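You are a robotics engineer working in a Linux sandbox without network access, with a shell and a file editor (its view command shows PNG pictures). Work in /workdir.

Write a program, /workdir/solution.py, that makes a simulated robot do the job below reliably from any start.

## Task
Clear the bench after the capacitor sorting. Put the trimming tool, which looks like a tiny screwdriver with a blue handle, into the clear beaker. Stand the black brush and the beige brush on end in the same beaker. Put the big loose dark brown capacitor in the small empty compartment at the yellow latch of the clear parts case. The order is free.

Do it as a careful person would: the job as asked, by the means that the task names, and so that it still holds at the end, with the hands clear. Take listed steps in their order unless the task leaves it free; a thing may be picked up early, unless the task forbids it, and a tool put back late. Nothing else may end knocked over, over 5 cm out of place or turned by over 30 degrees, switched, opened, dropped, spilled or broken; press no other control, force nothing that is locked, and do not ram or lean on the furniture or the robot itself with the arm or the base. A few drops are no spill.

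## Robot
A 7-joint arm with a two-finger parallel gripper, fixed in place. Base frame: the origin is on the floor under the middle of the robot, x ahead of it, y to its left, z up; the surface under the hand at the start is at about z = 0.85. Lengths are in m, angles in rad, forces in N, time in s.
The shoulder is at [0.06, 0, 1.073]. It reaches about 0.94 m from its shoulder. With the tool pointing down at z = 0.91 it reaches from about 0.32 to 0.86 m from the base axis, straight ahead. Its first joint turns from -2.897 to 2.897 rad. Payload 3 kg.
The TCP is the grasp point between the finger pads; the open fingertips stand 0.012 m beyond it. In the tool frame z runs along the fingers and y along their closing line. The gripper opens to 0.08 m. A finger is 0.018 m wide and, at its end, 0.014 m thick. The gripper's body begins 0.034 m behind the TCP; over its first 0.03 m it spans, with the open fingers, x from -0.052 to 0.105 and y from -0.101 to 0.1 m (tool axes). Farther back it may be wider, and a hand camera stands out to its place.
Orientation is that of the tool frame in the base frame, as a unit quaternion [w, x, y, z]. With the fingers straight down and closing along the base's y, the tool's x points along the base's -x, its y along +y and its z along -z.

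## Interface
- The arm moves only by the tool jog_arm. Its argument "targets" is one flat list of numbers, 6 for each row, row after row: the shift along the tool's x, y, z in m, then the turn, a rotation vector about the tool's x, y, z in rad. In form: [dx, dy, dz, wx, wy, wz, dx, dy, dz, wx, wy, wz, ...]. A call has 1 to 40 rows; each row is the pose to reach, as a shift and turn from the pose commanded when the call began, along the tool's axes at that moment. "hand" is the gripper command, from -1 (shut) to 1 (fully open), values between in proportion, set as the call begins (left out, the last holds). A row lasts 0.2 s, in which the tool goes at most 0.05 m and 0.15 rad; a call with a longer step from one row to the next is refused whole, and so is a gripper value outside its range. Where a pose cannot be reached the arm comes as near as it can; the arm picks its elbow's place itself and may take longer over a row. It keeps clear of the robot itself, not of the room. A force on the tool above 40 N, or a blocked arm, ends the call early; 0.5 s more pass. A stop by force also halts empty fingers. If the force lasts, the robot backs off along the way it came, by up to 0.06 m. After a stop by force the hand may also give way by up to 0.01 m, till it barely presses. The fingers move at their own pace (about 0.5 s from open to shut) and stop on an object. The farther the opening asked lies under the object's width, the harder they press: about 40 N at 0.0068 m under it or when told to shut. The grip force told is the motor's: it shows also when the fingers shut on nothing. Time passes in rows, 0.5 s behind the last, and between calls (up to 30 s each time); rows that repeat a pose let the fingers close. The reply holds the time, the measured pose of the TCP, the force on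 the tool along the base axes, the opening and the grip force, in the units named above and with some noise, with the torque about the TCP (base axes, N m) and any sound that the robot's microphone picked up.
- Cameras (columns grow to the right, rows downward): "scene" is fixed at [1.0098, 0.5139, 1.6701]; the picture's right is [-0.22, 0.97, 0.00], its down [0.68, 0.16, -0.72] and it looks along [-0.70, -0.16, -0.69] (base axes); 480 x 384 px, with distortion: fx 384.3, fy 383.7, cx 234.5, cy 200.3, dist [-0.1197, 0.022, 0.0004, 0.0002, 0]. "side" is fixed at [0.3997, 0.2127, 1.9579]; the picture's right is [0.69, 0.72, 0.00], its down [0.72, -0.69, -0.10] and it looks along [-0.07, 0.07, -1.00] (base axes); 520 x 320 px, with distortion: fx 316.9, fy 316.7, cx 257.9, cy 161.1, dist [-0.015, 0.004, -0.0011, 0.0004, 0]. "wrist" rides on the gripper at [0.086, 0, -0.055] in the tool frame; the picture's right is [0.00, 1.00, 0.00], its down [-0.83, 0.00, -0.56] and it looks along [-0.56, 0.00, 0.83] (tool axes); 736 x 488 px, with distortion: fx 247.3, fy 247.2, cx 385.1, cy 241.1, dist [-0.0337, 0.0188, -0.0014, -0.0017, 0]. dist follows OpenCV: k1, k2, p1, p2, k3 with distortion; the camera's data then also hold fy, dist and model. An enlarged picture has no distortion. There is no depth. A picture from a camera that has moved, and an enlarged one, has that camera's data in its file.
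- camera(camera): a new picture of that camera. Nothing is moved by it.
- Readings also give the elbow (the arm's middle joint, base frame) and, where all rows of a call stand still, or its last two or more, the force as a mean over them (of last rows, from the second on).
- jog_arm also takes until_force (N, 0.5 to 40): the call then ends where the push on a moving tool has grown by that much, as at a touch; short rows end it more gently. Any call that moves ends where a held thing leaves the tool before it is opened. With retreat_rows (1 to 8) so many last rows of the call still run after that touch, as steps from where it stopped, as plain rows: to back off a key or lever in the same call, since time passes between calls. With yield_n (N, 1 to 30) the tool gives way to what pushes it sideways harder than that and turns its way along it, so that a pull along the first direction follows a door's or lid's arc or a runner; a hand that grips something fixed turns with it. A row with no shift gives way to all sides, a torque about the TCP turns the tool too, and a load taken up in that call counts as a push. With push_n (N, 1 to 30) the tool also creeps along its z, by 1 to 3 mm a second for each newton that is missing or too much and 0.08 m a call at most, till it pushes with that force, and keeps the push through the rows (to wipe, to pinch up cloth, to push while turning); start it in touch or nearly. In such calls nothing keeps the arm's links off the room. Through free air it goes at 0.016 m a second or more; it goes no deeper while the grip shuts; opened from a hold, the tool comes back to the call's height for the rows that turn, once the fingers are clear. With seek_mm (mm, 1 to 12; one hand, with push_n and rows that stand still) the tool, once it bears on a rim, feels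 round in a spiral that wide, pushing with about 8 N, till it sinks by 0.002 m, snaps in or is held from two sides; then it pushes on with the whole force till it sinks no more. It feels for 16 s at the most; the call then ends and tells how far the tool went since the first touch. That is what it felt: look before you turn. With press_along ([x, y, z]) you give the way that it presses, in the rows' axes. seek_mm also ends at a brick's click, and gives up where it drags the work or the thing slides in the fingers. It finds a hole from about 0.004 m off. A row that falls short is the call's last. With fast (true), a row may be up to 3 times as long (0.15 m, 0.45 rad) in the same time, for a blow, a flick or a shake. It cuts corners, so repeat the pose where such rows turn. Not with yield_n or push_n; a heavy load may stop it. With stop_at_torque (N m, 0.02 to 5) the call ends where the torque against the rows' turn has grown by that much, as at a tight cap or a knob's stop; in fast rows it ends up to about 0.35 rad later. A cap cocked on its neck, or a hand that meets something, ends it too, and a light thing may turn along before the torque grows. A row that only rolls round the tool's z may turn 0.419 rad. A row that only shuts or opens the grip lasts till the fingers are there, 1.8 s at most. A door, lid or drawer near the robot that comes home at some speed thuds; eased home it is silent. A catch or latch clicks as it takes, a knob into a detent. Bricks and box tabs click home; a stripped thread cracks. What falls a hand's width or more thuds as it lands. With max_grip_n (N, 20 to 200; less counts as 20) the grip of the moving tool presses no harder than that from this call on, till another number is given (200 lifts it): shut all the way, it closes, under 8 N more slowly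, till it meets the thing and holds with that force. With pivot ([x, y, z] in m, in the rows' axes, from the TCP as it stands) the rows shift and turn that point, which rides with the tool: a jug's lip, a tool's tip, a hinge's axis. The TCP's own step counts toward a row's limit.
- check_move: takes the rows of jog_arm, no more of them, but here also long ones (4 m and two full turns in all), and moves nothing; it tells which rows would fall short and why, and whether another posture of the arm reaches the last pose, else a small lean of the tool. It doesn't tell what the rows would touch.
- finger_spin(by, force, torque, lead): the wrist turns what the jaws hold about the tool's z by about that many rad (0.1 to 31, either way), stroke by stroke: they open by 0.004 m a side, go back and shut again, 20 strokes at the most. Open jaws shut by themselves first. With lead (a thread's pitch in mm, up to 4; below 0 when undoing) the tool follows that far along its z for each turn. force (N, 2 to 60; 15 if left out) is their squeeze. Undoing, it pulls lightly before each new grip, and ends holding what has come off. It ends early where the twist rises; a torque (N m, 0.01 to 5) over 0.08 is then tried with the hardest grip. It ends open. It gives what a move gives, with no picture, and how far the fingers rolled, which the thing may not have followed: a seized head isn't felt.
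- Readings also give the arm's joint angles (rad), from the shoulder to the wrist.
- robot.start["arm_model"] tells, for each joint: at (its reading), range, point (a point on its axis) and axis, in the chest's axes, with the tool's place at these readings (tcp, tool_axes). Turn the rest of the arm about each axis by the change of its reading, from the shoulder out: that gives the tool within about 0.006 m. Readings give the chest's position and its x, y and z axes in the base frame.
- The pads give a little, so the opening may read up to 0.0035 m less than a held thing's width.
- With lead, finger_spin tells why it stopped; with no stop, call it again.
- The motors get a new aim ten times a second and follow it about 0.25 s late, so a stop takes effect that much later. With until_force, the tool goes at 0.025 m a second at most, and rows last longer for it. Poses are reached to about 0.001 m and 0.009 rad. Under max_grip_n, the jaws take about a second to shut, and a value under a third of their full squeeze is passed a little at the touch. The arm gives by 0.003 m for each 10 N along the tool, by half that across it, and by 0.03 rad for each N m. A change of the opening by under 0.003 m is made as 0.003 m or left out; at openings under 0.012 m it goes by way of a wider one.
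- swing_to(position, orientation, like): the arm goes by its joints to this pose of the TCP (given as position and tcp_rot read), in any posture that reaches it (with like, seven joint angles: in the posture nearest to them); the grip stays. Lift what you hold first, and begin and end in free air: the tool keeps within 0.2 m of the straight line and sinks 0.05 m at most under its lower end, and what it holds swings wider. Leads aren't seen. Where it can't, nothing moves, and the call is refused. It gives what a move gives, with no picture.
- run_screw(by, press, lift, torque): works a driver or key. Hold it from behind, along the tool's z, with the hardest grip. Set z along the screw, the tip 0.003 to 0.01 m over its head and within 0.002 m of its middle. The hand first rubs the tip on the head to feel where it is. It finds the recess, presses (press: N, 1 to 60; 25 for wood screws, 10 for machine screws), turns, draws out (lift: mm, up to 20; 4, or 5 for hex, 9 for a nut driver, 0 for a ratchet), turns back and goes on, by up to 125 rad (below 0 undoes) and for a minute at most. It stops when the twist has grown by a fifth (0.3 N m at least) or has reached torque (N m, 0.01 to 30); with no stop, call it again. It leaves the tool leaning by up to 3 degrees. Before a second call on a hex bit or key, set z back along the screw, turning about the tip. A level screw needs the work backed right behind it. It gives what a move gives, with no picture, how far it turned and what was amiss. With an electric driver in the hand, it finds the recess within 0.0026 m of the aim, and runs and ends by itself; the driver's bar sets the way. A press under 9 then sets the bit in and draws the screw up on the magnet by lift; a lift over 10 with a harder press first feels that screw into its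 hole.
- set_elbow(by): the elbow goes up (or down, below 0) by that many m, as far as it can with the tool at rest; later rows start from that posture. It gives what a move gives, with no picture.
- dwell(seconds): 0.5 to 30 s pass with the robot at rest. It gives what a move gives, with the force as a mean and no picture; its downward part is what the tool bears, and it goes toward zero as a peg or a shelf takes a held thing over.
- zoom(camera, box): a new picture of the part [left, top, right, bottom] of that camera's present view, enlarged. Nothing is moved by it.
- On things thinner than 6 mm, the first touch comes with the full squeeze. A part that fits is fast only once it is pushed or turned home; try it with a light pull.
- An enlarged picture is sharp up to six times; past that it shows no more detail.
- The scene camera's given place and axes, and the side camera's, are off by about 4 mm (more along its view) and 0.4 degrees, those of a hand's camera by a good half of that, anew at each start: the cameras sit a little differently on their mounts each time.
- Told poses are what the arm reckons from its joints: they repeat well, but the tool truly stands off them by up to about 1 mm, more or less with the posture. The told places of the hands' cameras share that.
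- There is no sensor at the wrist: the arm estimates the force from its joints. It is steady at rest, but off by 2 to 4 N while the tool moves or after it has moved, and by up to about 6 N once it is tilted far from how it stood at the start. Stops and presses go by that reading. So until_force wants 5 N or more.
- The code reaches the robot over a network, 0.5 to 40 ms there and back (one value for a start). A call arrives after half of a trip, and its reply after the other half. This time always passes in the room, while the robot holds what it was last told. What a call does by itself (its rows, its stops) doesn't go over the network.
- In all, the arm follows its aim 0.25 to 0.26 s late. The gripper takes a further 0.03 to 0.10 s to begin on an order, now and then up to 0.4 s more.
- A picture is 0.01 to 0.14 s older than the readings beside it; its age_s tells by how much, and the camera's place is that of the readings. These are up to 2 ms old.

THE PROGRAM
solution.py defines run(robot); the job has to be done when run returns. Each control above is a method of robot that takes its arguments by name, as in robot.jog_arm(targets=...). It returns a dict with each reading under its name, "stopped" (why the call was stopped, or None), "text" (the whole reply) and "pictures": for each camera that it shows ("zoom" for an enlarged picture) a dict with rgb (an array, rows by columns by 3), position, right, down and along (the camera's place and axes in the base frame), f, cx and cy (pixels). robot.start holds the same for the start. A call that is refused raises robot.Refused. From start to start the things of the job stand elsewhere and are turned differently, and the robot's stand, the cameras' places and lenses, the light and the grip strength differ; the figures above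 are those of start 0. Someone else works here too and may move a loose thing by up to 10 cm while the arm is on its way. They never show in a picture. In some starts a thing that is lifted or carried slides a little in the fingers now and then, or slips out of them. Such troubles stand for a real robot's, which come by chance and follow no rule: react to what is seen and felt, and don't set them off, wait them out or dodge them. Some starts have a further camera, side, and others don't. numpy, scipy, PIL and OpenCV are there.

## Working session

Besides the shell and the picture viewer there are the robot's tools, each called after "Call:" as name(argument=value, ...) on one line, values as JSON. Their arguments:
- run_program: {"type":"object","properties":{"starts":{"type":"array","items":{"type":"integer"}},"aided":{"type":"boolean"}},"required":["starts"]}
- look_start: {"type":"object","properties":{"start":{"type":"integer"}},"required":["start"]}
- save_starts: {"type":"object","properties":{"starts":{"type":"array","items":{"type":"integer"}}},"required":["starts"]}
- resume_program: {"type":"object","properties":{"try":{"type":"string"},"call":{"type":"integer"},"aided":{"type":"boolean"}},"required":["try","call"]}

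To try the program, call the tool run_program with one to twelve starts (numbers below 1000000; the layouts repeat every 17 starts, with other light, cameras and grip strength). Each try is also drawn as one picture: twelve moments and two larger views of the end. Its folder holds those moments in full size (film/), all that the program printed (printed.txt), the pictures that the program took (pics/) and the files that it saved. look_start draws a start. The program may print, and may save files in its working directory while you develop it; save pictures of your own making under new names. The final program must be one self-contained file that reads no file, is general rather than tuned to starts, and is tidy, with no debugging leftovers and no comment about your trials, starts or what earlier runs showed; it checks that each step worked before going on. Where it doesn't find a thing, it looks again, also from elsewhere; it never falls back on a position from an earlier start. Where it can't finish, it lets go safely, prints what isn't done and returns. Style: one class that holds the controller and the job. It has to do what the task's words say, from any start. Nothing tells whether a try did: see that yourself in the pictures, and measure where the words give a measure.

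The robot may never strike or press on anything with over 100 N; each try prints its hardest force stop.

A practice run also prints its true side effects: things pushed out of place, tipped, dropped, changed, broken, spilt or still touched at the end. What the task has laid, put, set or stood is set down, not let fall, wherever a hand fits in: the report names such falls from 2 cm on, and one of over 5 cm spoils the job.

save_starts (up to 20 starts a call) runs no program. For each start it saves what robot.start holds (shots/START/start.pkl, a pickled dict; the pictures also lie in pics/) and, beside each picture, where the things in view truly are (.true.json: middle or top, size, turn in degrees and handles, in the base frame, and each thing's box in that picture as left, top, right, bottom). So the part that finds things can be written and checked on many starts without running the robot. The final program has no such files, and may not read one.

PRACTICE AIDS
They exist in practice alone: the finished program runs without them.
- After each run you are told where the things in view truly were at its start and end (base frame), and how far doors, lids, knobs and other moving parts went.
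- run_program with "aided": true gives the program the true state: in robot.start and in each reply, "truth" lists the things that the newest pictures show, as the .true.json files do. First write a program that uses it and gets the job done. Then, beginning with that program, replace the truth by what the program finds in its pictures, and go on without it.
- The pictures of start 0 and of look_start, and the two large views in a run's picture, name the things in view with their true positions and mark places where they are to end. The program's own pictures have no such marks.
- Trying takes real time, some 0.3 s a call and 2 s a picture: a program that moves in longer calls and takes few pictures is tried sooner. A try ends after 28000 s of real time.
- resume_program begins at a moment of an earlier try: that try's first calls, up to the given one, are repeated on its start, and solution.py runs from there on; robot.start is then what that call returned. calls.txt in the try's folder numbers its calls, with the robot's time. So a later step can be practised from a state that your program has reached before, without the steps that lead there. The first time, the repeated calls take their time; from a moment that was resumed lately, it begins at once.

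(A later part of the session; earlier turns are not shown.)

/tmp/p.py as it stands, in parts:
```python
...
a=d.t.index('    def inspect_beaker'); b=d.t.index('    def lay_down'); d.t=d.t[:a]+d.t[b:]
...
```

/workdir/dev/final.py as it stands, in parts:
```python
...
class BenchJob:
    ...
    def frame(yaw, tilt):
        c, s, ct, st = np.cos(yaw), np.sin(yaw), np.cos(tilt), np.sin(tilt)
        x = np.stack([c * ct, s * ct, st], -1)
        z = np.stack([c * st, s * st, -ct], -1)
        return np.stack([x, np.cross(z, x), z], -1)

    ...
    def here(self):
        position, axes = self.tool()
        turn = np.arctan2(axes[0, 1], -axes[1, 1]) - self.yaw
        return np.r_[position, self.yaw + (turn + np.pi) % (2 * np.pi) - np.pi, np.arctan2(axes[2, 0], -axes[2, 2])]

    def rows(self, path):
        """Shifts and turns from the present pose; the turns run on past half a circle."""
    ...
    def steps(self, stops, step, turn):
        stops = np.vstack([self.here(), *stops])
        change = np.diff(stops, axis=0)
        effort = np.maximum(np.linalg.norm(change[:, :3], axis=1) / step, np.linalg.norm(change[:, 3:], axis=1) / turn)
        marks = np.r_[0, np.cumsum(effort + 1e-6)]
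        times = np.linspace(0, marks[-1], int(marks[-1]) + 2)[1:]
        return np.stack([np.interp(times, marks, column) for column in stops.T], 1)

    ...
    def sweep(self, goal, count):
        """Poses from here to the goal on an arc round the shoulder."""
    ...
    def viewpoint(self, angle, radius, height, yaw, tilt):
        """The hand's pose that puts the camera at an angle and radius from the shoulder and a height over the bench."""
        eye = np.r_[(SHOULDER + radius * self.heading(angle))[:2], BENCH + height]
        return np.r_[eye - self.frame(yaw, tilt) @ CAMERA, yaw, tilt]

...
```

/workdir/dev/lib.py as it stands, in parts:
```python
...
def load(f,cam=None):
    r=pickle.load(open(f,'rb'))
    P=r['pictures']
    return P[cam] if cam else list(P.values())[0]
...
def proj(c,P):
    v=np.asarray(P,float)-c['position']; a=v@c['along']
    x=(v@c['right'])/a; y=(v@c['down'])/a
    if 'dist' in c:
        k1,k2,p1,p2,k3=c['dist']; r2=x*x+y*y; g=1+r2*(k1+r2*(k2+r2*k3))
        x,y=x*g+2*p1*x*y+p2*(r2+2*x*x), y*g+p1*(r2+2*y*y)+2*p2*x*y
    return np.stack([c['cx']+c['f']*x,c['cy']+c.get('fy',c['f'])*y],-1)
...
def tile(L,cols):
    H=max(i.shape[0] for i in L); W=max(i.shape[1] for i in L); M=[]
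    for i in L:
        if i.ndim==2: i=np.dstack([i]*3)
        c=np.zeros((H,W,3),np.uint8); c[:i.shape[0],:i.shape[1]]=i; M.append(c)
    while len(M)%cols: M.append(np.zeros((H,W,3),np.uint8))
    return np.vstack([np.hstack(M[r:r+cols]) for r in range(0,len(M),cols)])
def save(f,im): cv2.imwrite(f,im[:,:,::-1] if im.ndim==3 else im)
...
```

Call:
run_program(starts=[112,113,114,115,116,117,118,119,120,121,122,123], aided=false)

```text
start 112: the program ran to its end; ended at 245 s after 150 calls; force stops 0; side effects: none; picture: runs/023_start112/film.png
truly, at the start (base frame, m): trimming tool middle [0.1, 0.673, 0.854], turned -158.0 degrees; lab beaker middle [0.383, 0.185, 0.897], turned 114.0 degrees; board brush middle [0.254, 0.398, 0.855], turned 90.0 degrees; flux brush middle [0.613, 0.195, 0.855], turned 174.0 degrees; 4700 microfarad radial capacitor middle [0.071, 0.559, 0.859], turned -43.0 degrees; empty latch compartment top [0.445, 0.713, 0.852], turned -60.0 degrees; 1000 microfarad axial capacitor middle [0.157, 0.726, 0.857], turned 18.0 degrees
truly, at the end (base frame, m): trimming tool middle [0.371, 0.201, 0.894], turned -35.0 degrees; lab beaker middle [0.383, 0.185, 0.897], turned 114.0 degrees; board brush middle [0.387, 0.197, 0.915], turned 115.0 degrees; flux brush middle [0.375, 0.194, 0.918], turned 105.0 degrees; 4700 microfarad radial capacitor middle [0.445, 0.714, 0.861], turned -59.0 degrees; empty latch compartment top [0.445, 0.713, 0.852], turned -60.0 degrees; case latch middle [0.404, 0.689, 0.907], slid to 0.0 (shut 0.012, open 0.0); film capacitor middle [0.353, 0.682, 0.861], turned 168.0 degrees; film capacitor middle [0.384, 0.662, 0.861], turned -135.0 degrees; film capacitor middle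 [0.363, 0.654, 0.861], turned -64.0 degrees; film capacitor middle [0.367, 0.691, 0.854], turned -47.0 degrees; film capacitor middle [0.387, 0.67, 0.854], turned -149.0 degrees; film capacitor middle [0.384, 0.633, 0.861], turned -165.0 degrees; film capacitor middle [0.348, 0.67, 0.854], turned 77.0 degrees; film capacitor middle [0.377, 0.705, 0.854], turned 131.0 degrees; film capacitor middle [0.401, 0.684, 0.855], turned 121.0 degrees
truly, parts that move: alcohol pump dish slides from 0 (shut) to 7 (open) mm: -0 at the start, -0 to -0 on the way, -0 at the end; case latch slides from 12 (shut) to 0 (open) mm: 0 at the start, 0 to 0 on the way, 0 at the end; fan switch slides from 0 (shut) to 14 (open) mm: 0 at the start, 0 to 0 on the way, 0 at the end
Putting away the trimming tool.
Putting away the black brush.
Putting away the beige brush.
Trouble: the fingers did not close on it.
Putting away the beige brush.
Putting away the capacitor.
The bench is cleared.

start 113: the program ran to its end; ended at 210 s after 131 calls; force stops 0; side effects: none; picture: runs/023_start113/film.png
truly, at the start (base frame, m): trimming tool middle [0.044, 0.505, 0.854], turned 172.0 degrees; lab beaker middle [0.346, 0.305, 0.897], turned -96.0 degrees; board brush middle [0.256, 0.447, 0.855], turned -89.0 degrees; flux brush middle [0.448, 0.17, 0.855], turned 41.0 degrees; 4700 microfarad radial capacitor middle [0.11, 0.619, 0.859], turned -102.0 degrees; empty latch compartment top [0.409, 0.677, 0.852], turned -60.0 degrees; 680 microfarad radial capacitor middle [0.36, 0.485, 0.856], turned 166.0 degrees; 680 microfarad radial capacitor middle [0.347, 0.502, 0.856], turned -50.0 degrees; 680 microfarad radial capacitor middle [0.359, 0.505, 0.858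], turned 143.0 degrees; 680 microfarad radial capacitor middle [0.353, 0.52, 0.856], turned -37.0 degrees; 680 microfarad radial capacitor middle [0.388, 0.492, 0.859], turned 139.0 degrees; 680 microfarad radial capacitor middle [0.372, 0.513, 0.856], turned 142.0 degrees; 680 microfarad radial capacitor middle [0.395, 0.502, 0.86], turned 141.0 degrees; 680 microfarad radial capacitor middle [0.359, 0.53, 0.856], turned -89.0 degrees; 680 microfarad radial capacitor middle [0.391, 0.515, 0.86], turned 173.0 degrees; 680 microfarad radial capacitor middle [0.371, 0.529, 0.86], turned -89.0 degrees
truly, at the end (base frame, m): trimming tool middle [0.347, 0.303, 0.884], turned -28.0 degrees; lab beaker middle [0.346, 0.305, 0.897], turned -96.0 degrees; board brush middle [0.348, 0.299, 0.918], turned 113.0 degrees; flux brush middle [0.329, 0.29, 0.92], turned -118.0 degrees; 4700 microfarad radial capacitor middle [0.408, 0.679, 0.861], turned -58.0 degrees; empty latch compartment top [0.409, 0.677, 0.852], turned -60.0 degrees; case latch middle [0.369, 0.654, 0.907], slid to 0.0 (shut 0.012, open 0.0); 22 microfarad axial capacitor middle [0.35, 0.727, 0.874], turned -42.0 degrees; 47 microfarad 25 volt radial capacitor middle [0.364, 0.704, 0.864], turned -47.0 degrees; 470 microfarad 25 volt radial capacitor middle [0.353, 0.723, 0.866], turned -131.0 degrees; bead capacitor middle [0.377, 0.71, 0.864], turned -12.0 degrees; film capacitor middle [0.318, 0.646, 0.861], turned 168.0 degrees; 22 microfarad radial capacitor middle [0.384, 0.727, 0.869], turned 12.0 degrees; film capacitor middle [0.342, 0.67, 0.854], turned 131.0 degrees; film capacitor middle [0.349, 0.627, 0.861], turned -135.0 degrees; 22 microfarad radial capacitor middle [0.362, 0.73, 0.866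], turned -57.0 degrees
truly, parts that move: alcohol pump dish slides from 0 (shut) to 7 (open) mm: -0 at the start, -0 to -0 on the way, -0 at the end; fan switch slides from 0 (shut) to 14 (open) mm: 0 at the start, 0 to 0 on the way, 0 at the end; case latch slides from 12 (shut) to 0 (open) mm: 0 at the start, 0 to 0 on the way, 0 at the end
Putting away the trimming tool.
Putting away the black brush.
Trouble: it is no longer under the hand.
Putting away the black brush.
Putting away the beige brush.
Putting away the capacitor.
The bench is cleared.

start 114: the program ran to its end; ended at 210 s after 132 calls; force stops 0; side effects: none; picture: runs/023_start114/film.png
truly, at the start (base frame, m): trimming tool middle [0.317, 0.45, 0.854], turned -171.0 degrees; lab beaker middle [0.428, 0.294, 0.897], turned 155.0 degrees; board brush middle [0.097, 0.484, 0.855], turned -160.0 degrees; flux brush middle [0.491, 0.124, 0.855], turned 178.0 degrees; 4700 microfarad radial capacitor middle [0.174, 0.57, 0.859], turned -50.0 degrees; empty latch compartment top [0.48, 0.677, 0.852], turned -60.0 degrees
truly, at the end (base frame, m): trimming tool middle [0.428, 0.313, 0.894], turned -97.0 degrees; lab beaker middle [0.428, 0.294, 0.897], turned 155.0 degrees; board brush middle [0.428, 0.307, 0.919], turned 91.0 degrees; flux brush middle [0.437, 0.294, 0.916], turned 47.0 degrees; 4700 microfarad radial capacitor middle [0.478, 0.684, 0.861], turned -59.0 degrees; empty latch compartment top [0.48, 0.677, 0.852], turned -60.0 degrees; case latch middle [0.44, 0.654, 0.907], slid to 0.0 (shut 0.012, open 0.0); film capacitor middle [0.389, 0.646, 0.861], turned 168.0 degrees; 22 microfarad axial capacitor middle [0.421, 0.727, 0.874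], turned -42.0 degrees; film capacitor middle [0.419, 0.627, 0.861], turned -135.0 degrees; 47 microfarad 25 volt radial capacitor middle [0.435, 0.704, 0.864], turned -47.0 degrees; film capacitor middle [0.413, 0.67, 0.854], turned 131.0 degrees; film capacitor middle [0.402, 0.655, 0.854], turned -48.0 degrees; film capacitor middle [0.399, 0.619, 0.861], turned -64.0 degrees; 470 microfarad 25 volt radial capacitor middle [0.423, 0.723, 0.866], turned -131.0 degrees; bead capacitor middle [0.448, 0.71, 0.864], turned -12.0 degrees
truly, parts that move: alcohol pump dish slides from 0 (shut) to 7 (open) mm: -0 at the start, -0 to -0 on the way, -0 at the end; case latch slides from 12 (shut) to 0 (open) mm: 0 at the start, 0 to 0 on the way, 0 at the end; fan switch slides from 0 (shut) to 14 (open) mm: 0 at the start, 0 to 0 on the way, 0 at the end
Putting away the trimming tool.
Putting away the black brush.
Putting away the beige brush.
Trouble: the fingers did not close on it.
Putting away the beige brush.
Putting away the capacitor.
The bench is cleared.

start 115: the program ran to its end; ended at 191 s after 112 calls; force stops 0; side effects: none; picture: runs/023_start115/film.png
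truly, at the start (base frame, m): trimming tool middle [0.054, 0.538, 0.854], turned -161.0 degrees; lab beaker middle [0.244, 0.302, 0.897], turned 103.0 degrees; board brush middle [0.149, 0.548, 0.855], turned -138.0 degrees; flux brush middle [0.572, 0.176, 0.855], turned 175.0 degrees; 4700 microfarad radial capacitor middle [0.105, 0.626, 0.859], turned 57.0 degrees; empty latch compartment top [0.409, 0.677, 0.852], turned -60.0 degrees; 680 microfarad radial capacitor middle [0.388, 0.492, 0.859], turned 139.0 degrees; 680 microfarad radial capacitor middle [0.36, 0.485, 0.856], turned 166.0 degrees; 680 microfarad radial capacitor middle [0.395, 0.502, 0.86], turned 141.0 degrees; 680 microfarad radial capacitor middle [0.424, 0.48, 0.856], turned -105.0 degrees; stock sheet middle [0.622, 0.367, 0.85], its own corners [[0.441, 0.381, 0.851], [0.67, 0.192, 0.85], [0.803, 0.354, 0.851], [0.574, 0.543, 0.85]], 100% lying open; 680 microfarad radial capacitor middle [0.359, 0.505, 0.858], turned 143.0 degrees; 680 microfarad radial capacitor middle [0.372, 0.513, 0.856], turned 142.0 degrees; 680 microfarad radial capacitor middle [0.416, 0.495, 0.856], turned -97.0 degrees; 680 microfarad radial capacitor middle [0.391, 0.515, 0.86], turned 173.0 degrees; 680 microfarad radial capacitor middle [0.44, 0.505, 0.856], turned -73.0 degrees
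truly, at the end (base frame, m): trimming tool middle [0.24, 0.302, 0.888], turned -11.0 degrees; lab beaker middle [0.244, 0.302, 0.897], turned 103.0 degrees; board brush middle [0.238, 0.307, 0.914], turned 162.0 degrees; flux brush middle [0.226, 0.294, 0.919], turned 150.0 degrees; 4700 microfarad radial capacitor middle [0.406, 0.686, 0.861], turned 121.0 degrees; empty latch compartment top [0.409, 0.677, 0.852], turned -60.0 degrees; case latch middle [0.369, 0.654, 0.907], slid to 0.0 (shut 0.012, open 0.0); 22 microfarad axial capacitor middle [0.35, 0.727, 0.874], turned -42.0 degrees; 47 microfarad 25 volt radial capacitor middle [0.364, 0.704, 0.864], turned -47.0 degrees; 470 microfarad 25 volt radial capacitor middle [0.353, 0.723, 0.866], turned -131.0 degrees; bead capacitor middle [0.377, 0.71, 0.864], turned -12.0 degrees; film capacitor middle [0.318, 0.646, 0.861], turned 168.0 degrees; 22 microfarad radial capacitor middle [0.384, 0.727, 0.869], turned 12.0 degrees; film capacitor middle [0.342, 0.67, 0.854], turned 131.0 degrees; film capacitor middle [0.349, 0.627, 0.861], turned -135.0 degrees; 470 microfarad 25 volt radial capacitor middle [0.37, 0.705, 0.857], turned 121.0 degrees
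truly, parts that move: alcohol pump dish slides from 0 (shut) to 7 (open) mm: -0 at the start, -0 to -0 on the way, -0 at the end; fan switch slides from 0 (shut) to 14 (open) mm: 0 at the start, 0 to 0 on the way, 0 at the end; case latch slides from 12 (shut) to 0 (open) mm: 0 at the start, 0 to 0 on the way, 0 at the end
Putting away the trimming tool.
Putting away the black brush.
Putting away the beige brush.
Putting away the capacitor.
The bench is cleared.

start 116: the program ran to its end; ended at 205 s after 131 calls; force stops 0; side effects: none; picture: runs/023_start116/film.png
truly, at the start (base frame, m): trimming tool middle [0.143, 0.528, 0.854], turned 1.0 degrees; lab beaker middle [0.345, 0.248, 0.897], turned 127.0 degrees; board brush middle [0.258, 0.458, 0.855], turned 171.0 degrees; flux brush middle [0.514, 0.197, 0.855], turned -12.0 degrees; 4700 microfarad radial capacitor middle [0.045, 0.556, 0.859], turned 101.0 degrees; empty latch compartment top [0.445, 0.713, 0.852], turned -60.0 degrees
truly, at the end (base frame, m): trimming tool middle [0.326, 0.252, 0.894], turned 15.0 degrees; lab beaker middle [0.345, 0.248, 0.897], turned 127.0 degrees; board brush middle [0.333, 0.258, 0.918], turned 129.0 degrees; flux brush middle [0.338, 0.242, 0.916], turned -177.0 degrees; 4700 microfarad radial capacitor middle [0.441, 0.718, 0.861], turned 118.0 degrees; empty latch compartment top [0.445, 0.713, 0.852], turned -60.0 degrees; case latch middle [0.405, 0.689, 0.907], slid to 0.0 (shut 0.012, open 0.0); film capacitor middle [0.354, 0.681, 0.861], turned 168.0 degrees; film capacitor middle [0.384, 0.662, 0.861], turned -135.0 degrees; film capacitor middle [0.363, 0.654, 0.861], turned -64.0 degrees; film capacitor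 middle [0.367, 0.691, 0.854], turned -48.0 degrees; film capacitor middle [0.388, 0.67, 0.854], turned -149.0 degrees; film capacitor middle [0.348, 0.67, 0.854], turned 77.0 degrees; film capacitor middle [0.377, 0.705, 0.854], turned 131.0 degrees; film capacitor middle [0.384, 0.633, 0.861], turned -165.0 degrees; film capacitor middle [0.346, 0.711, 0.854], turned 130.0 degrees
truly, parts that move: alcohol pump dish slides from 0 (shut) to 7 (open) mm: -0 at the start, -0 to -0 on the way, -0 at the end; case latch slides from 12 (shut) to 0 (open) mm: 0 at the start, 0 to 0 on the way, 0 at the end
Putting away the trimming tool.
Putting away the black brush.
Putting away the beige brush.
Putting away the capacitor.
The bench is cleared.

start 117: the program ran to its end; ended at 223 s after 130 calls; force stops 0; side effects: none; picture: runs/023_start117/film.png
truly, at the start (base frame, m): trimming tool middle [0.288, 0.463, 0.854], turned 65.0 degrees; lab beaker middle [0.483, 0.101, 0.897], turned 96.0 degrees; board brush middle [0.122, 0.461, 0.855], turned -144.0 degrees; flux brush middle [0.579, 0.091, 0.855], turned -130.0 degrees; 4700 microfarad radial capacitor middle [0.218, 0.626, 0.859], turned 97.0 degrees; empty latch compartment top [0.48, 0.677, 0.852], turned -60.0 degrees; 680 microfarad radial capacitor middle [0.43, 0.485, 0.856], turned 166.0 degrees; 680 microfarad radial capacitor middle [0.418, 0.502, 0.856], turned -50.0 degrees; 680 microfarad radial capacitor middle [0.43, 0.505, 0.858], turned 143.0 degrees; 680 microfarad radial capacitor middle [0.459, 0.492, 0.859], turned 139.0 degrees
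truly, at the end (base frame, m): trimming tool middle [0.493, 0.12, 0.895], turned -133.0 degrees; lab beaker middle [0.483, 0.101, 0.897], turned 96.0 degrees; board brush middle [0.472, 0.114, 0.917], turned 100.0 degrees; flux brush middle [0.474, 0.101, 0.916], turned 153.0 degrees; 4700 microfarad radial capacitor middle [0.476, 0.687, 0.861], turned 121.0 degrees; empty latch compartment top [0.48, 0.677, 0.852], turned -60.0 degrees; case latch middle [0.44, 0.654, 0.907], slid to 0.0 (shut 0.012, open 0.0); film capacitor middle [0.389, 0.646, 0.861], turned 168.0 degrees; 22 microfarad axial capacitor middle [0.421, 0.727, 0.874], turned -42.0 degrees; film capacitor middle [0.419, 0.627, 0.861], turned -135.0 degrees; 47 microfarad 25 volt radial capacitor middle [0.435, 0.704, 0.864], turned -47.0 degrees; film capacitor middle [0.413, 0.67, 0.854], turned 131.0 degrees; film capacitor middle [0.402, 0.655, 0.854], turned -48.0 degrees; 470 microfarad 25 volt radial capacitor middle [0.423, 0.723, 0.866], turned -131.0 degrees; film capacitor middle [0.399, 0.619, 0.861], turned -64.0 degrees; bead capacitor middle [0.448, 0.71, 0.864], turned -12.0 degrees
truly, parts that move: case latch slides from 12 (shut) to 0 (open) mm: 0 at the start, 0 to 0 on the way, 0 at the end; alcohol pump dish slides from 0 (shut) to 7 (open) mm: -0 at the start, -0 to -0 on the way, -0 at the end; fan switch slides from 0 (shut) to 14 (open) mm: 0 at the start, 0 to 0 on the way, 0 at the end
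Putting away the trimming tool.
Putting away the black brush.
Putting away the beige brush.
Putting away the capacitor.
The bench is cleared.

start 118: the program ran to its end; ended at 216 s after 130 calls; force stops 0; side effects: none; picture: runs/023_start118/film.png
truly, at the start (base frame, m): trimming tool middle [-0.012, 0.501, 0.854], turned 157.0 degrees; lab beaker middle [0.522, 0.198, 0.897], turned 62.0 degrees; board brush middle [0.171, 0.443, 0.855], turned -168.0 degrees; flux brush middle [0.216, 0.306, 0.855], turned 159.0 degrees; 4700 microfarad radial capacitor middle [0.09, 0.589, 0.859], turned -82.0 degrees; empty latch compartment top [0.409, 0.678, 0.852], turned -60.0 degrees; 680 microfarad radial capacitor middle [0.388, 0.492, 0.859], turned 139.0 degrees; 680 microfarad radial capacitor middle [0.359, 0.485, 0.856], turned 166.0 degrees; 680 microfarad radial capacitor middle [0.395, 0.502, 0.86], turned 141.0 degrees; 680 microfarad radial capacitor middle [0.424, 0.48, 0.856], turned -105.0 degrees; 680 microfarad radial capacitor middle [0.359, 0.505, 0.858], turned 143.0 degrees; 680 microfarad radial capacitor middle [0.372, 0.513, 0.856], turned 142.0 degrees; 680 microfarad radial capacitor middle [0.416, 0.495, 0.856], turned -97.0 degrees; 680 microfarad radial capacitor middle [0.39, 0.516, 0.86], turned 173.0 degrees; 680 microfarad radial capacitor middle [0.347, 0.503, 0.856], turned -50.0 degrees; 680 microfarad radial capacitor middle [0.439, 0.505, 0.856], turned -73.0 degrees
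truly, at the end (base frame, m): trimming tool middle [0.522, 0.21, 0.893], turned -82.0 degrees; lab beaker middle [0.522, 0.198, 0.897], turned 62.0 degrees; board brush middle [0.53, 0.205, 0.914], turned 75.0 degrees; flux brush middle [0.522, 0.195, 0.918], turned 10.0 degrees; 4700 microfarad radial capacitor middle [0.41, 0.677, 0.861], turned -59.0 degrees; empty latch compartment top [0.409, 0.678, 0.852], turned -60.0 degrees; case latch middle [0.369, 0.654, 0.907], slid to 0.0 (shut 0.012, open 0.0); 22 microfarad axial capacitor middle [0.35, 0.727, 0.874], turned -42.0 degrees; 47 microfarad 25 volt radial capacitor middle [0.364, 0.704, 0.864], turned -47.0 degrees; 470 microfarad 25 volt radial capacitor middle [0.352, 0.723, 0.866], turned -131.0 degrees; bead capacitor middle [0.377, 0.71, 0.864], turned -12.0 degrees; film capacitor middle [0.318, 0.646, 0.861], turned 168.0 degrees; 22 microfarad radial capacitor middle [0.384, 0.727, 0.869], turned 12.0 degrees; film capacitor middle [0.342, 0.67, 0.854], turned 131.0 degrees; film capacitor middle [0.348, 0.627, 0.861], turned -135.0 degrees; 470 microfarad 25 volt radial capacitor middle [0.37, 0.705, 0.857], turned 121.0 degrees
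truly, parts that move: alcohol pump dish slides from 0 (shut) to 7 (open) mm: -0 at the start, -0 to -0 on the way, -0 at the end; fan switch slides from 0 (shut) to 14 (open) mm: 0 at the start, 0 to 0 on the way, 0 at the end; case latch slides from 12 (shut) to 0 (open) mm: 0 at the start, 0 to 0 on the way, 0 at the end
Putting away the trimming tool.
Putting away the black brush.
Trouble: the fingers did not close on it.
Putting away the black brush.
Putting away the beige brush.
Putting away the capacitor.
The bench is cleared.

start 119: the program ran to its end; ended at 198 s after 112 calls; force stops 0; side effects: none; picture: runs/023_start119/film.png
truly, at the start (base frame, m): trimming tool middle [0.047, 0.546, 0.854], turned 73.0 degrees; lab beaker middle [0.488, 0.281, 0.897], turned -23.0 degrees; board brush middle [0.256, 0.564, 0.855], turned -160.0 degrees; flux brush middle [0.501, 0.119, 0.855], turned -55.0 degrees; 4700 microfarad radial capacitor middle [0.132, 0.61, 0.859], turned -118.0 degrees; empty latch compartment top [0.445, 0.713, 0.852], turned -60.0 degrees
truly, at the end (base frame, m): trimming tool middle [0.5, 0.294, 0.894], turned -134.0 degrees; lab beaker middle [0.488, 0.281, 0.897], turned -22.0 degrees; board brush middle [0.487, 0.294, 0.917], turned 67.0 degrees; flux brush middle [0.477, 0.28, 0.915], turned 135.0 degrees; 4700 microfarad radial capacitor middle [0.444, 0.714, 0.861], turned -59.0 degrees; empty latch compartment top [0.445, 0.713, 0.852], turned -60.0 degrees; case latch middle [0.405, 0.689, 0.907], slid to 0.0 (shut 0.012, open 0.0); film capacitor middle [0.354, 0.681, 0.861], turned 168.0 degrees; film capacitor middle [0.384, 0.662, 0.861], turned -135.0 degrees; film capacitor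 middle [0.363, 0.654, 0.861], turned -64.0 degrees; film capacitor middle [0.367, 0.691, 0.854], turned -48.0 degrees; film capacitor middle [0.388, 0.67, 0.854], turned -149.0 degrees; film capacitor middle [0.348, 0.67, 0.854], turned 77.0 degrees; film capacitor middle [0.377, 0.705, 0.854], turned 131.0 degrees; film capacitor middle [0.384, 0.633, 0.861], turned -165.0 degrees; film capacitor middle [0.346, 0.711, 0.854], turned 130.0 degrees
truly, parts that move: alcohol pump dish slides from 0 (shut) to 7 (open) mm: -0 at the start, -0 to -0 on the way, -0 at the end; case latch slides from 12 (shut) to 0 (open) mm: 0 at the start, 0 to 0 on the way, 0 at the end; fan rotor turns from 0 (shut) to 360 (open) degrees: -0 at the start, -0 to -0 on the way, -0 at the end; fan switch slides from 0 (shut) to 14 (open) mm: 0 at the start, 0 to 0 on the way, 0 at the end
Putting away the trimming tool.
Putting away the black brush.
Putting away the beige brush.
Putting away the capacitor.
The bench is cleared.

start 120: the program ran to its end; ended at 207 s after 130 calls; force stops 0; side effects: none; picture: runs/023_start120/film.png
truly, at the start (base frame, m): trimming tool middle [0.15, 0.445, 0.854], turned -22.0 degrees; lab beaker middle [0.417, 0.214, 0.897], turned -130.0 degrees; board brush middle [0.326, 0.424, 0.855], turned -131.0 degrees; flux brush middle [0.271, 0.302, 0.855], turned -83.0 degrees; 4700 microfarad radial capacitor middle [0.145, 0.611, 0.859], turned 139.0 degrees; empty latch compartment top [0.445, 0.713, 0.852], turned -60.0 degrees
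truly, at the end (base frame, m): trimming tool middle [0.412, 0.208, 0.884], turned -61.0 degrees; lab beaker middle [0.417, 0.213, 0.897], turned -130.0 degrees; board brush middle [0.41, 0.213, 0.914], turned 172.0 degrees; flux brush middle [0.424, 0.231, 0.92], turned 131.0 degrees; 4700 microfarad radial capacitor middle [0.44, 0.722, 0.861], turned 118.0 degrees; empty latch compartment top [0.445, 0.713, 0.852], turned -60.0 degrees; case latch middle [0.405, 0.689, 0.907], slid to 0.0 (shut 0.012, open 0.0); film capacitor middle [0.354, 0.681, 0.861], turned 168.0 degrees; film capacitor middle [0.384, 0.662, 0.861], turned -135.0 degrees; film capacitor middle [0.363, 0.654, 0.861], turned -64.0 degrees; film capacitor middle [0.367, 0.691, 0.854], turned -48.0 degrees; film capacitor middle [0.388, 0.67, 0.854], turned -149.0 degrees; film capacitor middle [0.348, 0.67, 0.854], turned 77.0 degrees; film capacitor middle [0.377, 0.705, 0.854], turned 131.0 degrees; film capacitor middle [0.384, 0.633, 0.861], turned -165.0 degrees; film capacitor middle [0.402, 0.684, 0.855], turned 121.0 degrees
truly, parts that move: alcohol pump dish slides from 0 (shut) to 7 (open) mm: -0 at the start, -0 to -0 on the way, -0 at the end; case latch slides from 12 (shut) to 0 (open) mm: 0 at the start, 0 to 0 on the way, 0 at the end
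Putting away the trimming tool.
Putting away the black brush.
Putting away the beige brush.
Putting away the capacitor.
The bench is cleared.

start 121: the program ran to its end; ended at 207 s after 131 calls; force stops 0; side effects: none; picture: runs/023_start121/film.png
truly, at the start (base frame, m): trimming tool middle [0.225, 0.518, 0.854], turned -82.0 degrees; lab beaker middle [0.293, 0.31, 0.897], turned 109.0 degrees; board brush middle [0.166, 0.578, 0.855], turned -137.0 degrees; flux brush middle [0.419, 0.271, 0.855], turned 13.0 degrees; 4700 microfarad radial capacitor middle [0.098, 0.597, 0.859], turned 132.0 degrees; empty latch compartment top [0.409, 0.677, 0.852], turned -60.0 degrees; stock sheet middle [0.622, 0.367, 0.85], its own corners [[0.441, 0.381, 0.851], [0.67, 0.192, 0.85], [0.803, 0.354, 0.851], [0.574, 0.543, 0.85]], 100% lying open; 680 microfarad radial capacitor middle [0.388, 0.492, 0.859], turned 139.0 degrees; 680 microfarad radial capacitor middle [0.36, 0.485, 0.856], turned 166.0 degrees; 680 microfarad radial capacitor middle [0.395, 0.502, 0.86], turned 141.0 degrees; 680 microfarad radial capacitor middle [0.424, 0.48, 0.856], turned -105.0 degrees
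truly, at the end (base frame, m): trimming tool middle [0.284, 0.308, 0.884], turned 122.0 degrees; lab beaker middle [0.293, 0.31, 0.897], turned 109.0 degrees; board brush middle [0.289, 0.32, 0.914], turned 132.0 degrees; flux brush middle [0.296, 0.332, 0.919], turned 142.0 degrees; 4700 microfarad radial capacitor middle [0.407, 0.687, 0.861], turned 119.0 degrees; empty latch compartment top [0.409, 0.677, 0.852], turned -60.0 degrees; case latch middle [0.369, 0.654, 0.907], slid to 0.0 (shut 0.012, open 0.0); 22 microfarad axial capacitor middle [0.35, 0.727, 0.874], turned -42.0 degrees; 47 microfarad 25 volt radial capacitor middle [0.364, 0.704, 0.864], turned -47.0 degrees; 470 microfarad 25 volt radial capacitor middle [0.353, 0.723, 0.866], turned -131.0 degrees; bead capacitor middle [0.377, 0.71, 0.864], turned -12.0 degrees; film capacitor middle [0.318, 0.646, 0.861], turned 168.0 degrees; 22 microfarad radial capacitor middle [0.384, 0.727, 0.869], turned 12.0 degrees; film capacitor middle [0.342, 0.67, 0.854], turned 131.0 degrees; film capacitor middle [0.349, 0.627, 0.861], turned -135.0 degrees; 22 microfarad radial capacitor middle [0.362, 0.73, 0.866], turned -57.0 degrees
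truly, parts that move: alcohol pump dish slides from 0 (shut) to 7 (open) mm: -0 at the start, -0 to -0 on the way, -0 at the end; fan switch slides from 0 (shut) to 14 (open) mm: 0 at the start, 0 to 0 on the way, 0 at the end; case latch slides from 12 (shut) to 0 (open) mm: 0 at the start, 0 to 0 on the way, 0 at the end
Putting away the trimming tool.
Putting away the black brush.
Trouble: the hand met something on its way down.
Putting away the black brush.
Putting away the beige brush.
Putting away the capacitor.
The bench is cleared.

start 122: the program ran to its end; ended at 15 s after 17 calls; force stops 0; side effects: none; picture: runs/023_start122/film.png
truly, at the start (base frame, m): trimming tool middle [-0.03, 0.576, 0.854], turned 166.0 degrees; lab beaker middle [0.24, 0.274, 0.897], turned 118.0 degrees; board brush middle [0.096, 0.442, 0.855], turned -180.0 degrees; flux brush middle [0.319, 0.352, 0.855], turned -25.0 degrees; 4700 microfarad radial capacitor middle [0.073, 0.664, 0.859], turned -64.0 degrees; empty latch compartment top [0.374, 0.713, 0.852], turned -60.0 degrees
truly, at the end (base frame, m): trimming tool middle [-0.03, 0.576, 0.854], turned 166.0 degrees; lab beaker middle [0.24, 0.274, 0.897], turned 118.0 degrees; board brush middle [0.096, 0.442, 0.855], turned -180.0 degrees; flux brush middle [0.319, 0.352, 0.855], turned -25.0 degrees; 4700 microfarad radial capacitor middle [0.073, 0.664, 0.859], turned -64.0 degrees; empty latch compartment top [0.374, 0.713, 0.852], turned -60.0 degrees
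Trouble: the arm fell short of its aim.
Putting away the trimming tool.
Trouble: the arm fell short of its aim.
Putting away the black brush.
Trouble: the arm fell short of its aim.
Putting away the beige brush.
Trouble: the arm fell short of its aim.
Putting away the capacitor.
Trouble: the arm fell short of its aim.
Putting away the trimming tool.
Trouble: the arm fell short of its aim.
Putting away the black brush.
Trouble: the arm fell short of its aim.
Putting away the beige brush.
Trouble: the arm fell short of its aim.
Putting away the capacitor.
Trouble: the arm fell short of its aim.
Not put away: trimming tool, black brush, beige brush, capacitor

start 123: the program ran to its end; ended at 187 s after 112 calls; force stops 0; side effects: none; picture: runs/023_start123/film.png
truly, at the start (base frame, m): trimming tool middle [0.162, 0.525, 0.854], turned 20.0 degrees; lab beaker middle [0.418, 0.221, 0.897], turned -115.0 degrees; board brush middle [0.231, 0.4, 0.855], turned -147.0 degrees; flux brush middle [0.489, 0.302, 0.855], turned 113.0 degrees; 4700 microfarad radial capacitor middle [0.07, 0.551, 0.859], turned 102.0 degrees; empty latch compartment top [0.445, 0.713, 0.852], turned -60.0 degrees
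truly, at the end (base frame, m): trimming tool middle [0.414, 0.223, 0.888], turned -80.0 degrees; lab beaker middle [0.418, 0.221, 0.897], turned -115.0 degrees; board brush middle [0.422, 0.227, 0.914], turned 88.0 degrees; flux brush middle [0.402, 0.232, 0.918], turned 84.0 degrees; 4700 microfarad radial capacitor middle [0.439, 0.721, 0.861], turned 119.0 degrees; empty latch compartment top [0.445, 0.713, 0.852], turned -60.0 degrees; case latch middle [0.404, 0.689, 0.907], slid to 0.0 (shut 0.012, open 0.0); film capacitor middle [0.353, 0.682, 0.861], turned 168.0 degrees; film capacitor middle [0.384, 0.662, 0.861], turned -135.0 degrees; film capacitor middle [0.363, 0.654, 0.861], turned -64.0 degrees; film capacitor middle [0.367, 0.691, 0.854], turned -47.0 degrees; film capacitor middle [0.387, 0.67, 0.854], turned -149.0 degrees; film capacitor middle [0.348, 0.67, 0.854], turned 77.0 degrees; film capacitor middle [0.377, 0.705, 0.854], turned 131.0 degrees; film capacitor middle [0.384, 0.633, 0.861], turned -165.0 degrees; film capacitor middle [0.401, 0.684, 0.855], turned 121.0 degrees
truly, parts that move: alcohol pump dish slides from 0 (shut) to 7 (open) mm: -0 at the start, -0 to -0 on the way, -0 at the end; case latch slides from 12 (shut) to 0 (open) mm: 0 at the start, 0 to 0 on the way, 0 at the end
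Putting away the trimming tool.
Putting away the black brush.
Putting away the beige brush.
Putting away the capacitor.
The bench is cleared.
```

View /workdir/runs/023_start122/film.png

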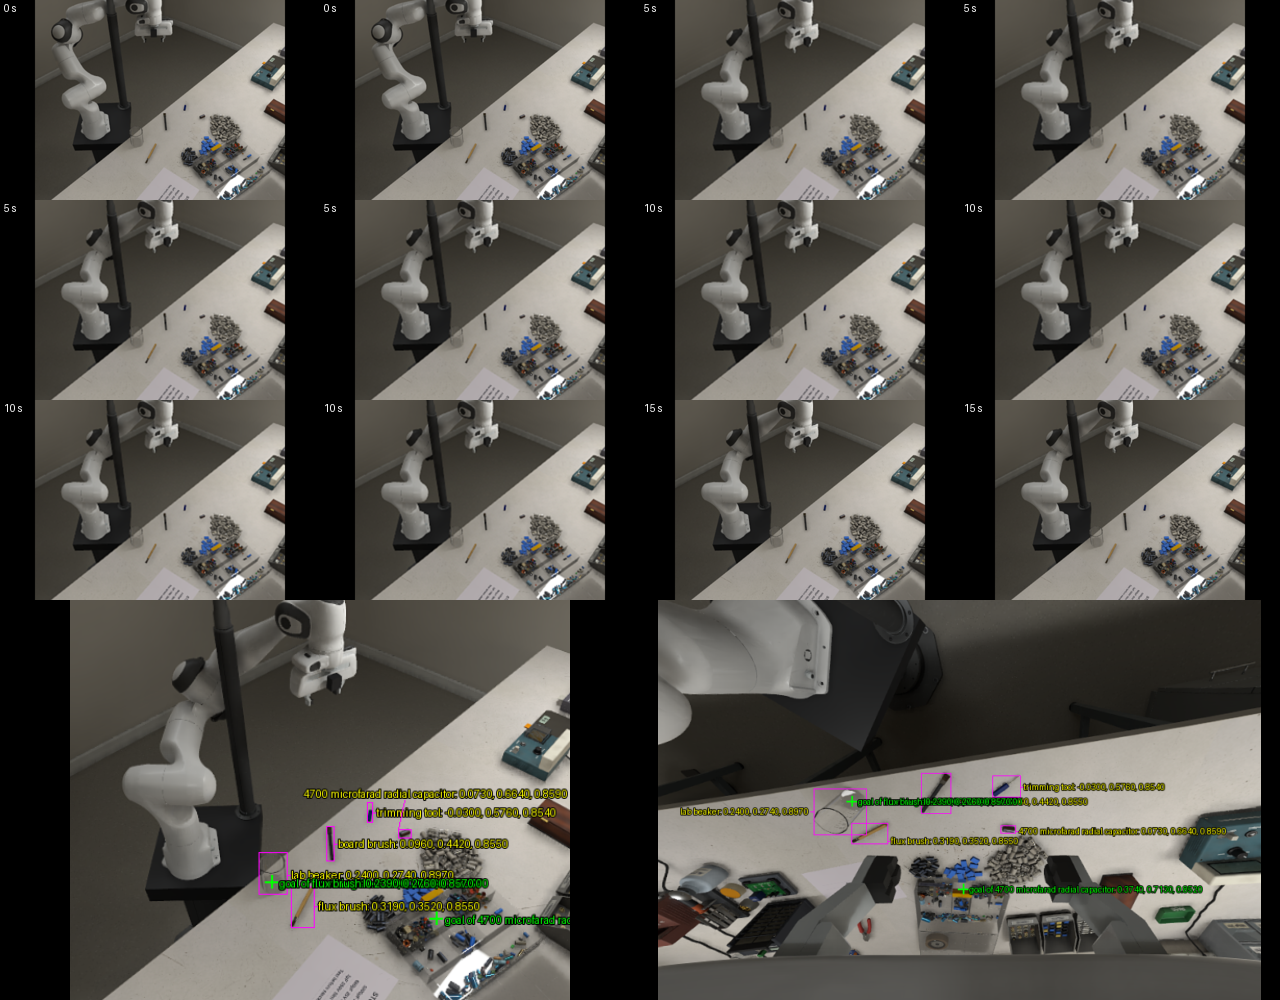

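Call:
save_starts(starts=[122,105])

```text
shots/122: start.pkl, pics/000_scene.true.json, pics/000_wrist.true.json, pics/000_side.true.json
shots/105: start.pkl, pics/000_scene.true.json, pics/000_wrist.true.json, pics/000_side.true.json
```

```bash
cd /workdir && cat runs/023_start122/calls.txt; ls shots | tr '\n' ' '; python3 - <<'EOF'
import pickle,glob,numpy as np
for f in sorted(glob.glob('/workdir/shots/*/start.pkl'),key=lambda f:int(f.split('/')[-2])):
    r=pickle.load(open(f,'rb'))
    print(f.split('/')[-2],np.round(r['position'],2).tolist(),np.round(r['tcp_rot'],2).tolist(),np.round(r['joint angles'],2).tolist())
EOF
```

```text
1 2.8 s jog_arm
2 3.6 s jog_arm
3 4.3 s jog_arm
4 5.0 s jog_arm
5 5.8 s jog_arm
6 6.5 s jog_arm
7 7.2 s jog_arm
8 8.0 s jog_arm
9 8.7 s jog_arm
10 9.5 s jog_arm
11 10.2 s jog_arm
12 10.9 s jog_arm
13 11.7 s jog_arm
14 12.4 s jog_arm
15 13.2 s jog_arm
16 13.9 s jog_arm
17 14.6 s jog_arm
0 1 10 105 11 12 122 13 14 15 16 2 3 4 5 6 7 8 9 0 [0.12, 0.47, 1.21] [0.0, 0.0, 1.0, 0.0] [1.3, -0.28, 0.13, 2.0, 0.04, 1.42, 1.41]
1 [-0.02, 0.46, 1.2] [-0.0, -0.0, 1.0, 0.0] [0.76, -0.46, 0.81, 2.06, 0.33, 1.42, 1.46]
2 [-0.13, 0.49, 1.18] [0.0, 0.0, 1.0, 0.0] [1.37, -0.15, 0.53, 1.92, 0.08, 1.35, 1.89]
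3 [-0.01, 0.38, 1.18] [0.0, 0.0, 1.0, 0.0] [1.18, -0.62, 0.45, 2.33, 0.26, 1.4, 1.51]
4 [0.4, 0.1, 1.26] [0.0, 0.0, 1.0, 0.0] [0.14, -0.63, 0.1, 2.19, 0.06, 1.58, 0.22]
5 [0.26, 0.41, 1.2] [0.0, 0.0, 1.0, 0.0] [1.08, -0.33, 0.03, 2.1, 0.01, 1.37, 1.1]
6 [0.39, 0.21, 1.17] [0.0, 0.0, 1.0, 0.0] [0.49, -0.52, 0.06, 2.33, 0.03, 1.33, 0.53]
7 [0.4, 0.01, 1.2] [0.0, -0.0, 1.0, 0.0] [0.0, -0.69, 0.02, 2.37, 0.02, 1.46, 0.02]
8 [0.45, 0.24, 1.19] [0.0, 0.0, 1.0, 0.0] [0.5, -0.34, 0.05, 2.13, 0.02, 1.35, 0.54]
9 [0.39, -0.14, 1.22] [-0.0, 0.0, 1.0, 0.0] [-0.27, -0.62, -0.08, 2.29, -0.05, 1.48, -0.34]
10 [0.44, 0.21, 1.19] [0.0, 0.0, 1.0, 0.0] [0.48, -0.41, 0.02, 2.18, 0.01, 1.37, 0.5]
11 [-0.04, 0.46, 1.2] [0.0, 0.0, 1.0, 0.0] [1.3, -0.31, 0.43, 2.04, 0.13, 1.39, 1.68]
12 [0.45, 0.06, 1.19] [0.0, 0.0, 1.0, 0.0] [0.08, -0.52, 0.06, 2.29, 0.03, 1.38, 0.12]
13 [-0.03, 0.43, 1.22] [-0.0, 0.0, 1.0, 0.0] [1.27, -0.43, 0.41, 2.1, 0.17, 1.44, 1.62]
14 [-0.09, 0.43, 1.25] [0.0, -0.0, 1.0, 0.0] [1.37, -0.35, 0.43, 1.94, 0.14, 1.52, 1.77]
15 [0.51, 0.14, 1.25] [-0.0, 0.0, 1.0, 0.0] [0.24, -0.27, 0.05, 1.91, 0.01, 1.5, 0.29]
16 [0.07, 0.51, 1.16] [0.0, 0.0, 1.0, 0.0] [1.06, -0.2, 0.45, 2.03, 0.09, 1.29, 1.48]
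105 [0.16, 0.38, 1.26] [0.0, 0.0, 1.0, -0.0] [1.36, -0.49, -0.04, 2.07, -0.02, 1.57, 1.33]
122 [-0.14, 0.39, 1.27] [0.0, 0.0, 1.0, -0.0] [0.7, -0.78, 0.87, 1.92, 0.58, 1.75, 1.51]
```

```bash
cd /workdir && python3 - <<'EOF'
import pickle,glob,numpy as np,sys
sys.path.insert(0,'dev')
from lib import *
L=[]
for s in (122,105):
    r=pickle.load(open(f'shots/{s}/start.pkl','rb'))
    print(s,{k:v for k,v in r.items() if k not in('pictures','text','truth','arm_model')})
    for c,p in r['pictures'].items():
        print('  ',c,np.round(p['position'],3))
        im=p['rgb'].copy()
        if c!='wrist':
            for z in np.arange(0.75,1.9,0.05):
                u=proj(p,[-0.167,0.166,z]); cv2.circle(im,tuple(int(v) for v in u),2,(255,0,0),-1)
            u=proj(p,r['elbow']); cv2.circle(im,tuple(int(v) for v in u),3,(0,255,0),-1)
            L.append(im)
print(r['arm_model'])
save('/tmp/a.png',tile(L,2))
EOF
```

```text
122 {'stopped': None, 'time_s': 0.0, 'position': [-0.1407, 0.3854, 1.2651], 'tcp_rot': [0.0, 0.0, 1.0, -0.002], 'force': [0.0, 0.0, 0.0], 'wrist_torque': [0.0, 0.0, 0.0], 'width': 0.08, 'grasp_force': 0.1, 'joint angles': [0.695, -0.777, 0.871, 1.922, 0.576, 1.754, 1.513], 'elbow': [-0.121, -0.0689, 1.336], 'chest position': [0.0001, -0.0001, 1.0731], 'chest axes': [[1.0, 0.0004, 0.0], [-0.0004, 1.0, 0.0], [0.0, 0.0, 1.0]]}
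   scene [1.077 0.363 1.962]
   wrist [-0.227  0.386  1.32 ]
   side [0.135 0.533 1.971]
105 {'stopped': None, 'time_s': 0.0, 'position': [0.1634, 0.3816, 1.264], 'tcp_rot': [0.0, 0.001, 1.0, -0.001], 'force': [0.0, 0.0, 0.0], 'wrist_torque': [0.0, 0.0, 0.0], 'width': 0.0801, 'grasp_force': 0.1, 'joint angles': [1.358, -0.492, -0.038, 2.068, -0.019, 1.567, 1.326], 'elbow': [0.0469, -0.076, 1.3898], 'chest position': [0.0001, 0.0, 1.073], 'chest axes': [[1.0, 0.0, 0.0], [0.0, 1.0, 0.0], [0.0, 0.0, 1.0]]}
   scene [-0.475  0.524  1.675]
   wrist [0.078 0.382 1.32 ]
   side [0.315 0.617 1.956]
{'at': [1.35769, -0.49218, -0.03787, 2.06769, -0.0185, 1.56783, 1.32628], 'range': [[-2.86234, 2.86234], [-1.72788, 1.72788], [-2.86234, 2.86234], [0.10472, 3.03687], [-2.86234, 2.86234], [-0.57596, 3.12414], [-3.64774, 2.07694]], 'point': [[0.06, 0.0, 0.0], [0.06, 0.0, 0.0], [0.0284, -0.1459, 0.2785], [0.0468, -0.0756, 0.3175], [0.142, 0.2969, 0.398], [0.142, 0.2969, 0.398], [0.1635, 0.382, 0.2908]], 'axis': [[0.0, 0.0, 1.0], [-0.9774, 0.2115, 0.0], [-0.0999, -0.4618, 0.8813], [-0.9696, 0.2439, 0.0179], [0.2439, 0.9698, -0.0052], [-0.9698, 0.2439, -0.0006], [0.0, -0.0024, -1.0]], 'slides': [False, False, False, False, False, False, False], 'tcp': [0.1635, 0.3817, 0.1908], 'tool_axes': [[-1.0, 0.0019, 0.0], [0.0019, 1.0, -0.0024], [0.0, -0.0024, -1.0]]}
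```

View /tmp/a.png

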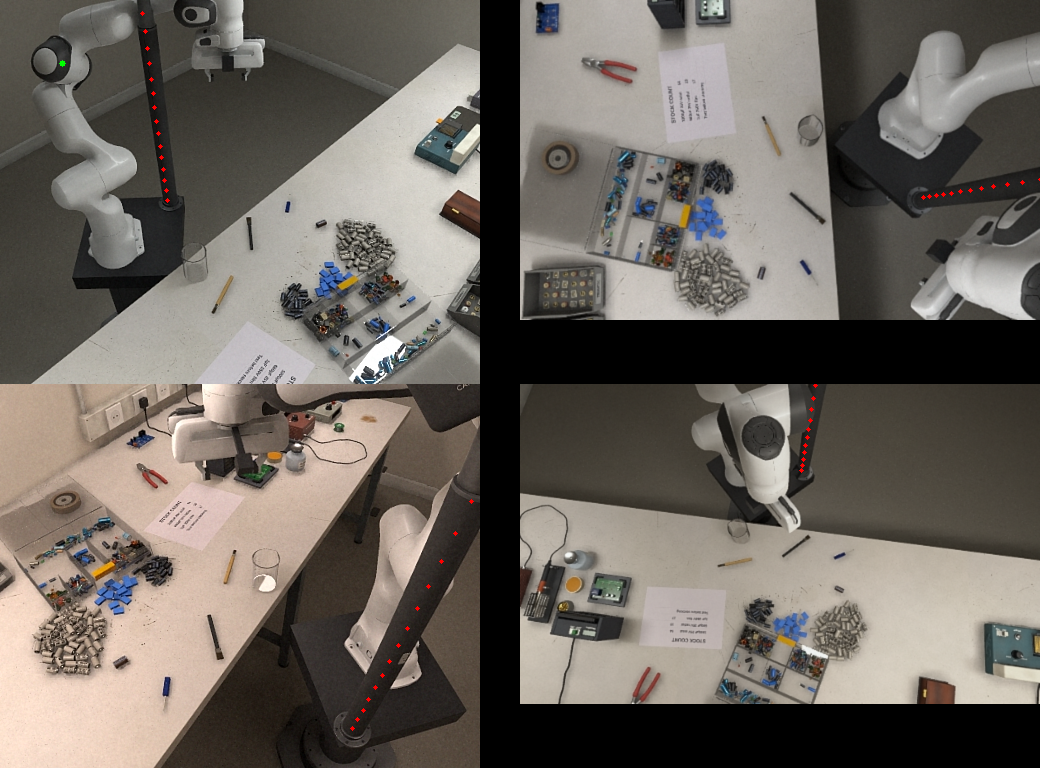

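```bash
cd /workdir && python3 - <<'EOF'
import pickle,numpy as np
r=pickle.load(open('shots/122/start.pkl','rb'))
print(np.round(np.array(r['arm_model']['point'])+r['chest position'],3))
EOF
cat dev/final.py > solution.py; cat >> solution.py <<'EOF'


def run(robot):
    J = BenchJob(robot)
    def show(tag, r):
        print(tag, '|', r['stopped'], r['position'], np.round(r['joint angles'], 2).tolist(), r['elbow'], r['force'])
        print('    ', [l for l in r['text'].split('\n') if not l.split(':')[0] in r or 'short' in l][:5])
        J.now = r
    goal = J.viewpoint(1.7, 0.42, 0.42, 1.7 + np.pi, 0.2)
    print('goal', goal, J.here())
    path = J.steps(J.sweep(goal, 41), 0.04, 0.13)
    print(robot.check_move(targets=J.rows(path))['text'])
    for az in (1.7, 1.15, 0.6):
        g = J.viewpoint(az, 0.42, 0.42, az + np.pi, 0.2)
        print(az, robot.check_move(targets=J.rows(g[None]))['text'])
    for d in ([0.1,0,0,0,0],[0,0.1,0,0,0],[0,0,0.1,0,0],[0,0,-0.1,0,0],[-0.1,0,0,0,0]):
        print(d, robot.check_move(targets=J.rows((J.here()+d)[None]))['text'][:300])
    g = J.viewpoint(1.15, 0.42, 0.42, 1.15 + np.pi, 0.2)
    x, y, z, w = Rotation.from_matrix(J.frame(*g[3:])).as_quat()
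    try:
        show('swing', robot.swing_to(position=g[:3].tolist(), orientation=[w, x, y, z], like=[1.15, -0.3, 0, 2.0, 0, 1.4, 0]))
    except robot.Refused as e:
        print('refused', e)
    show('jog', robot.jog_arm(targets=J.rows(J.steps(J.sweep(goal, 41), 0.04, 0.13))))
    robot.camera(camera='scene')
EOF
```

```text
[[ 0.06  -0.     1.073]
 [ 0.06  -0.     1.073]
 [-0.11  -0.142  1.298]
 [-0.121 -0.069  1.336]
 [-0.146  0.298  1.472]
 [-0.146  0.298  1.472]
 [-0.141  0.386  1.365]]
```

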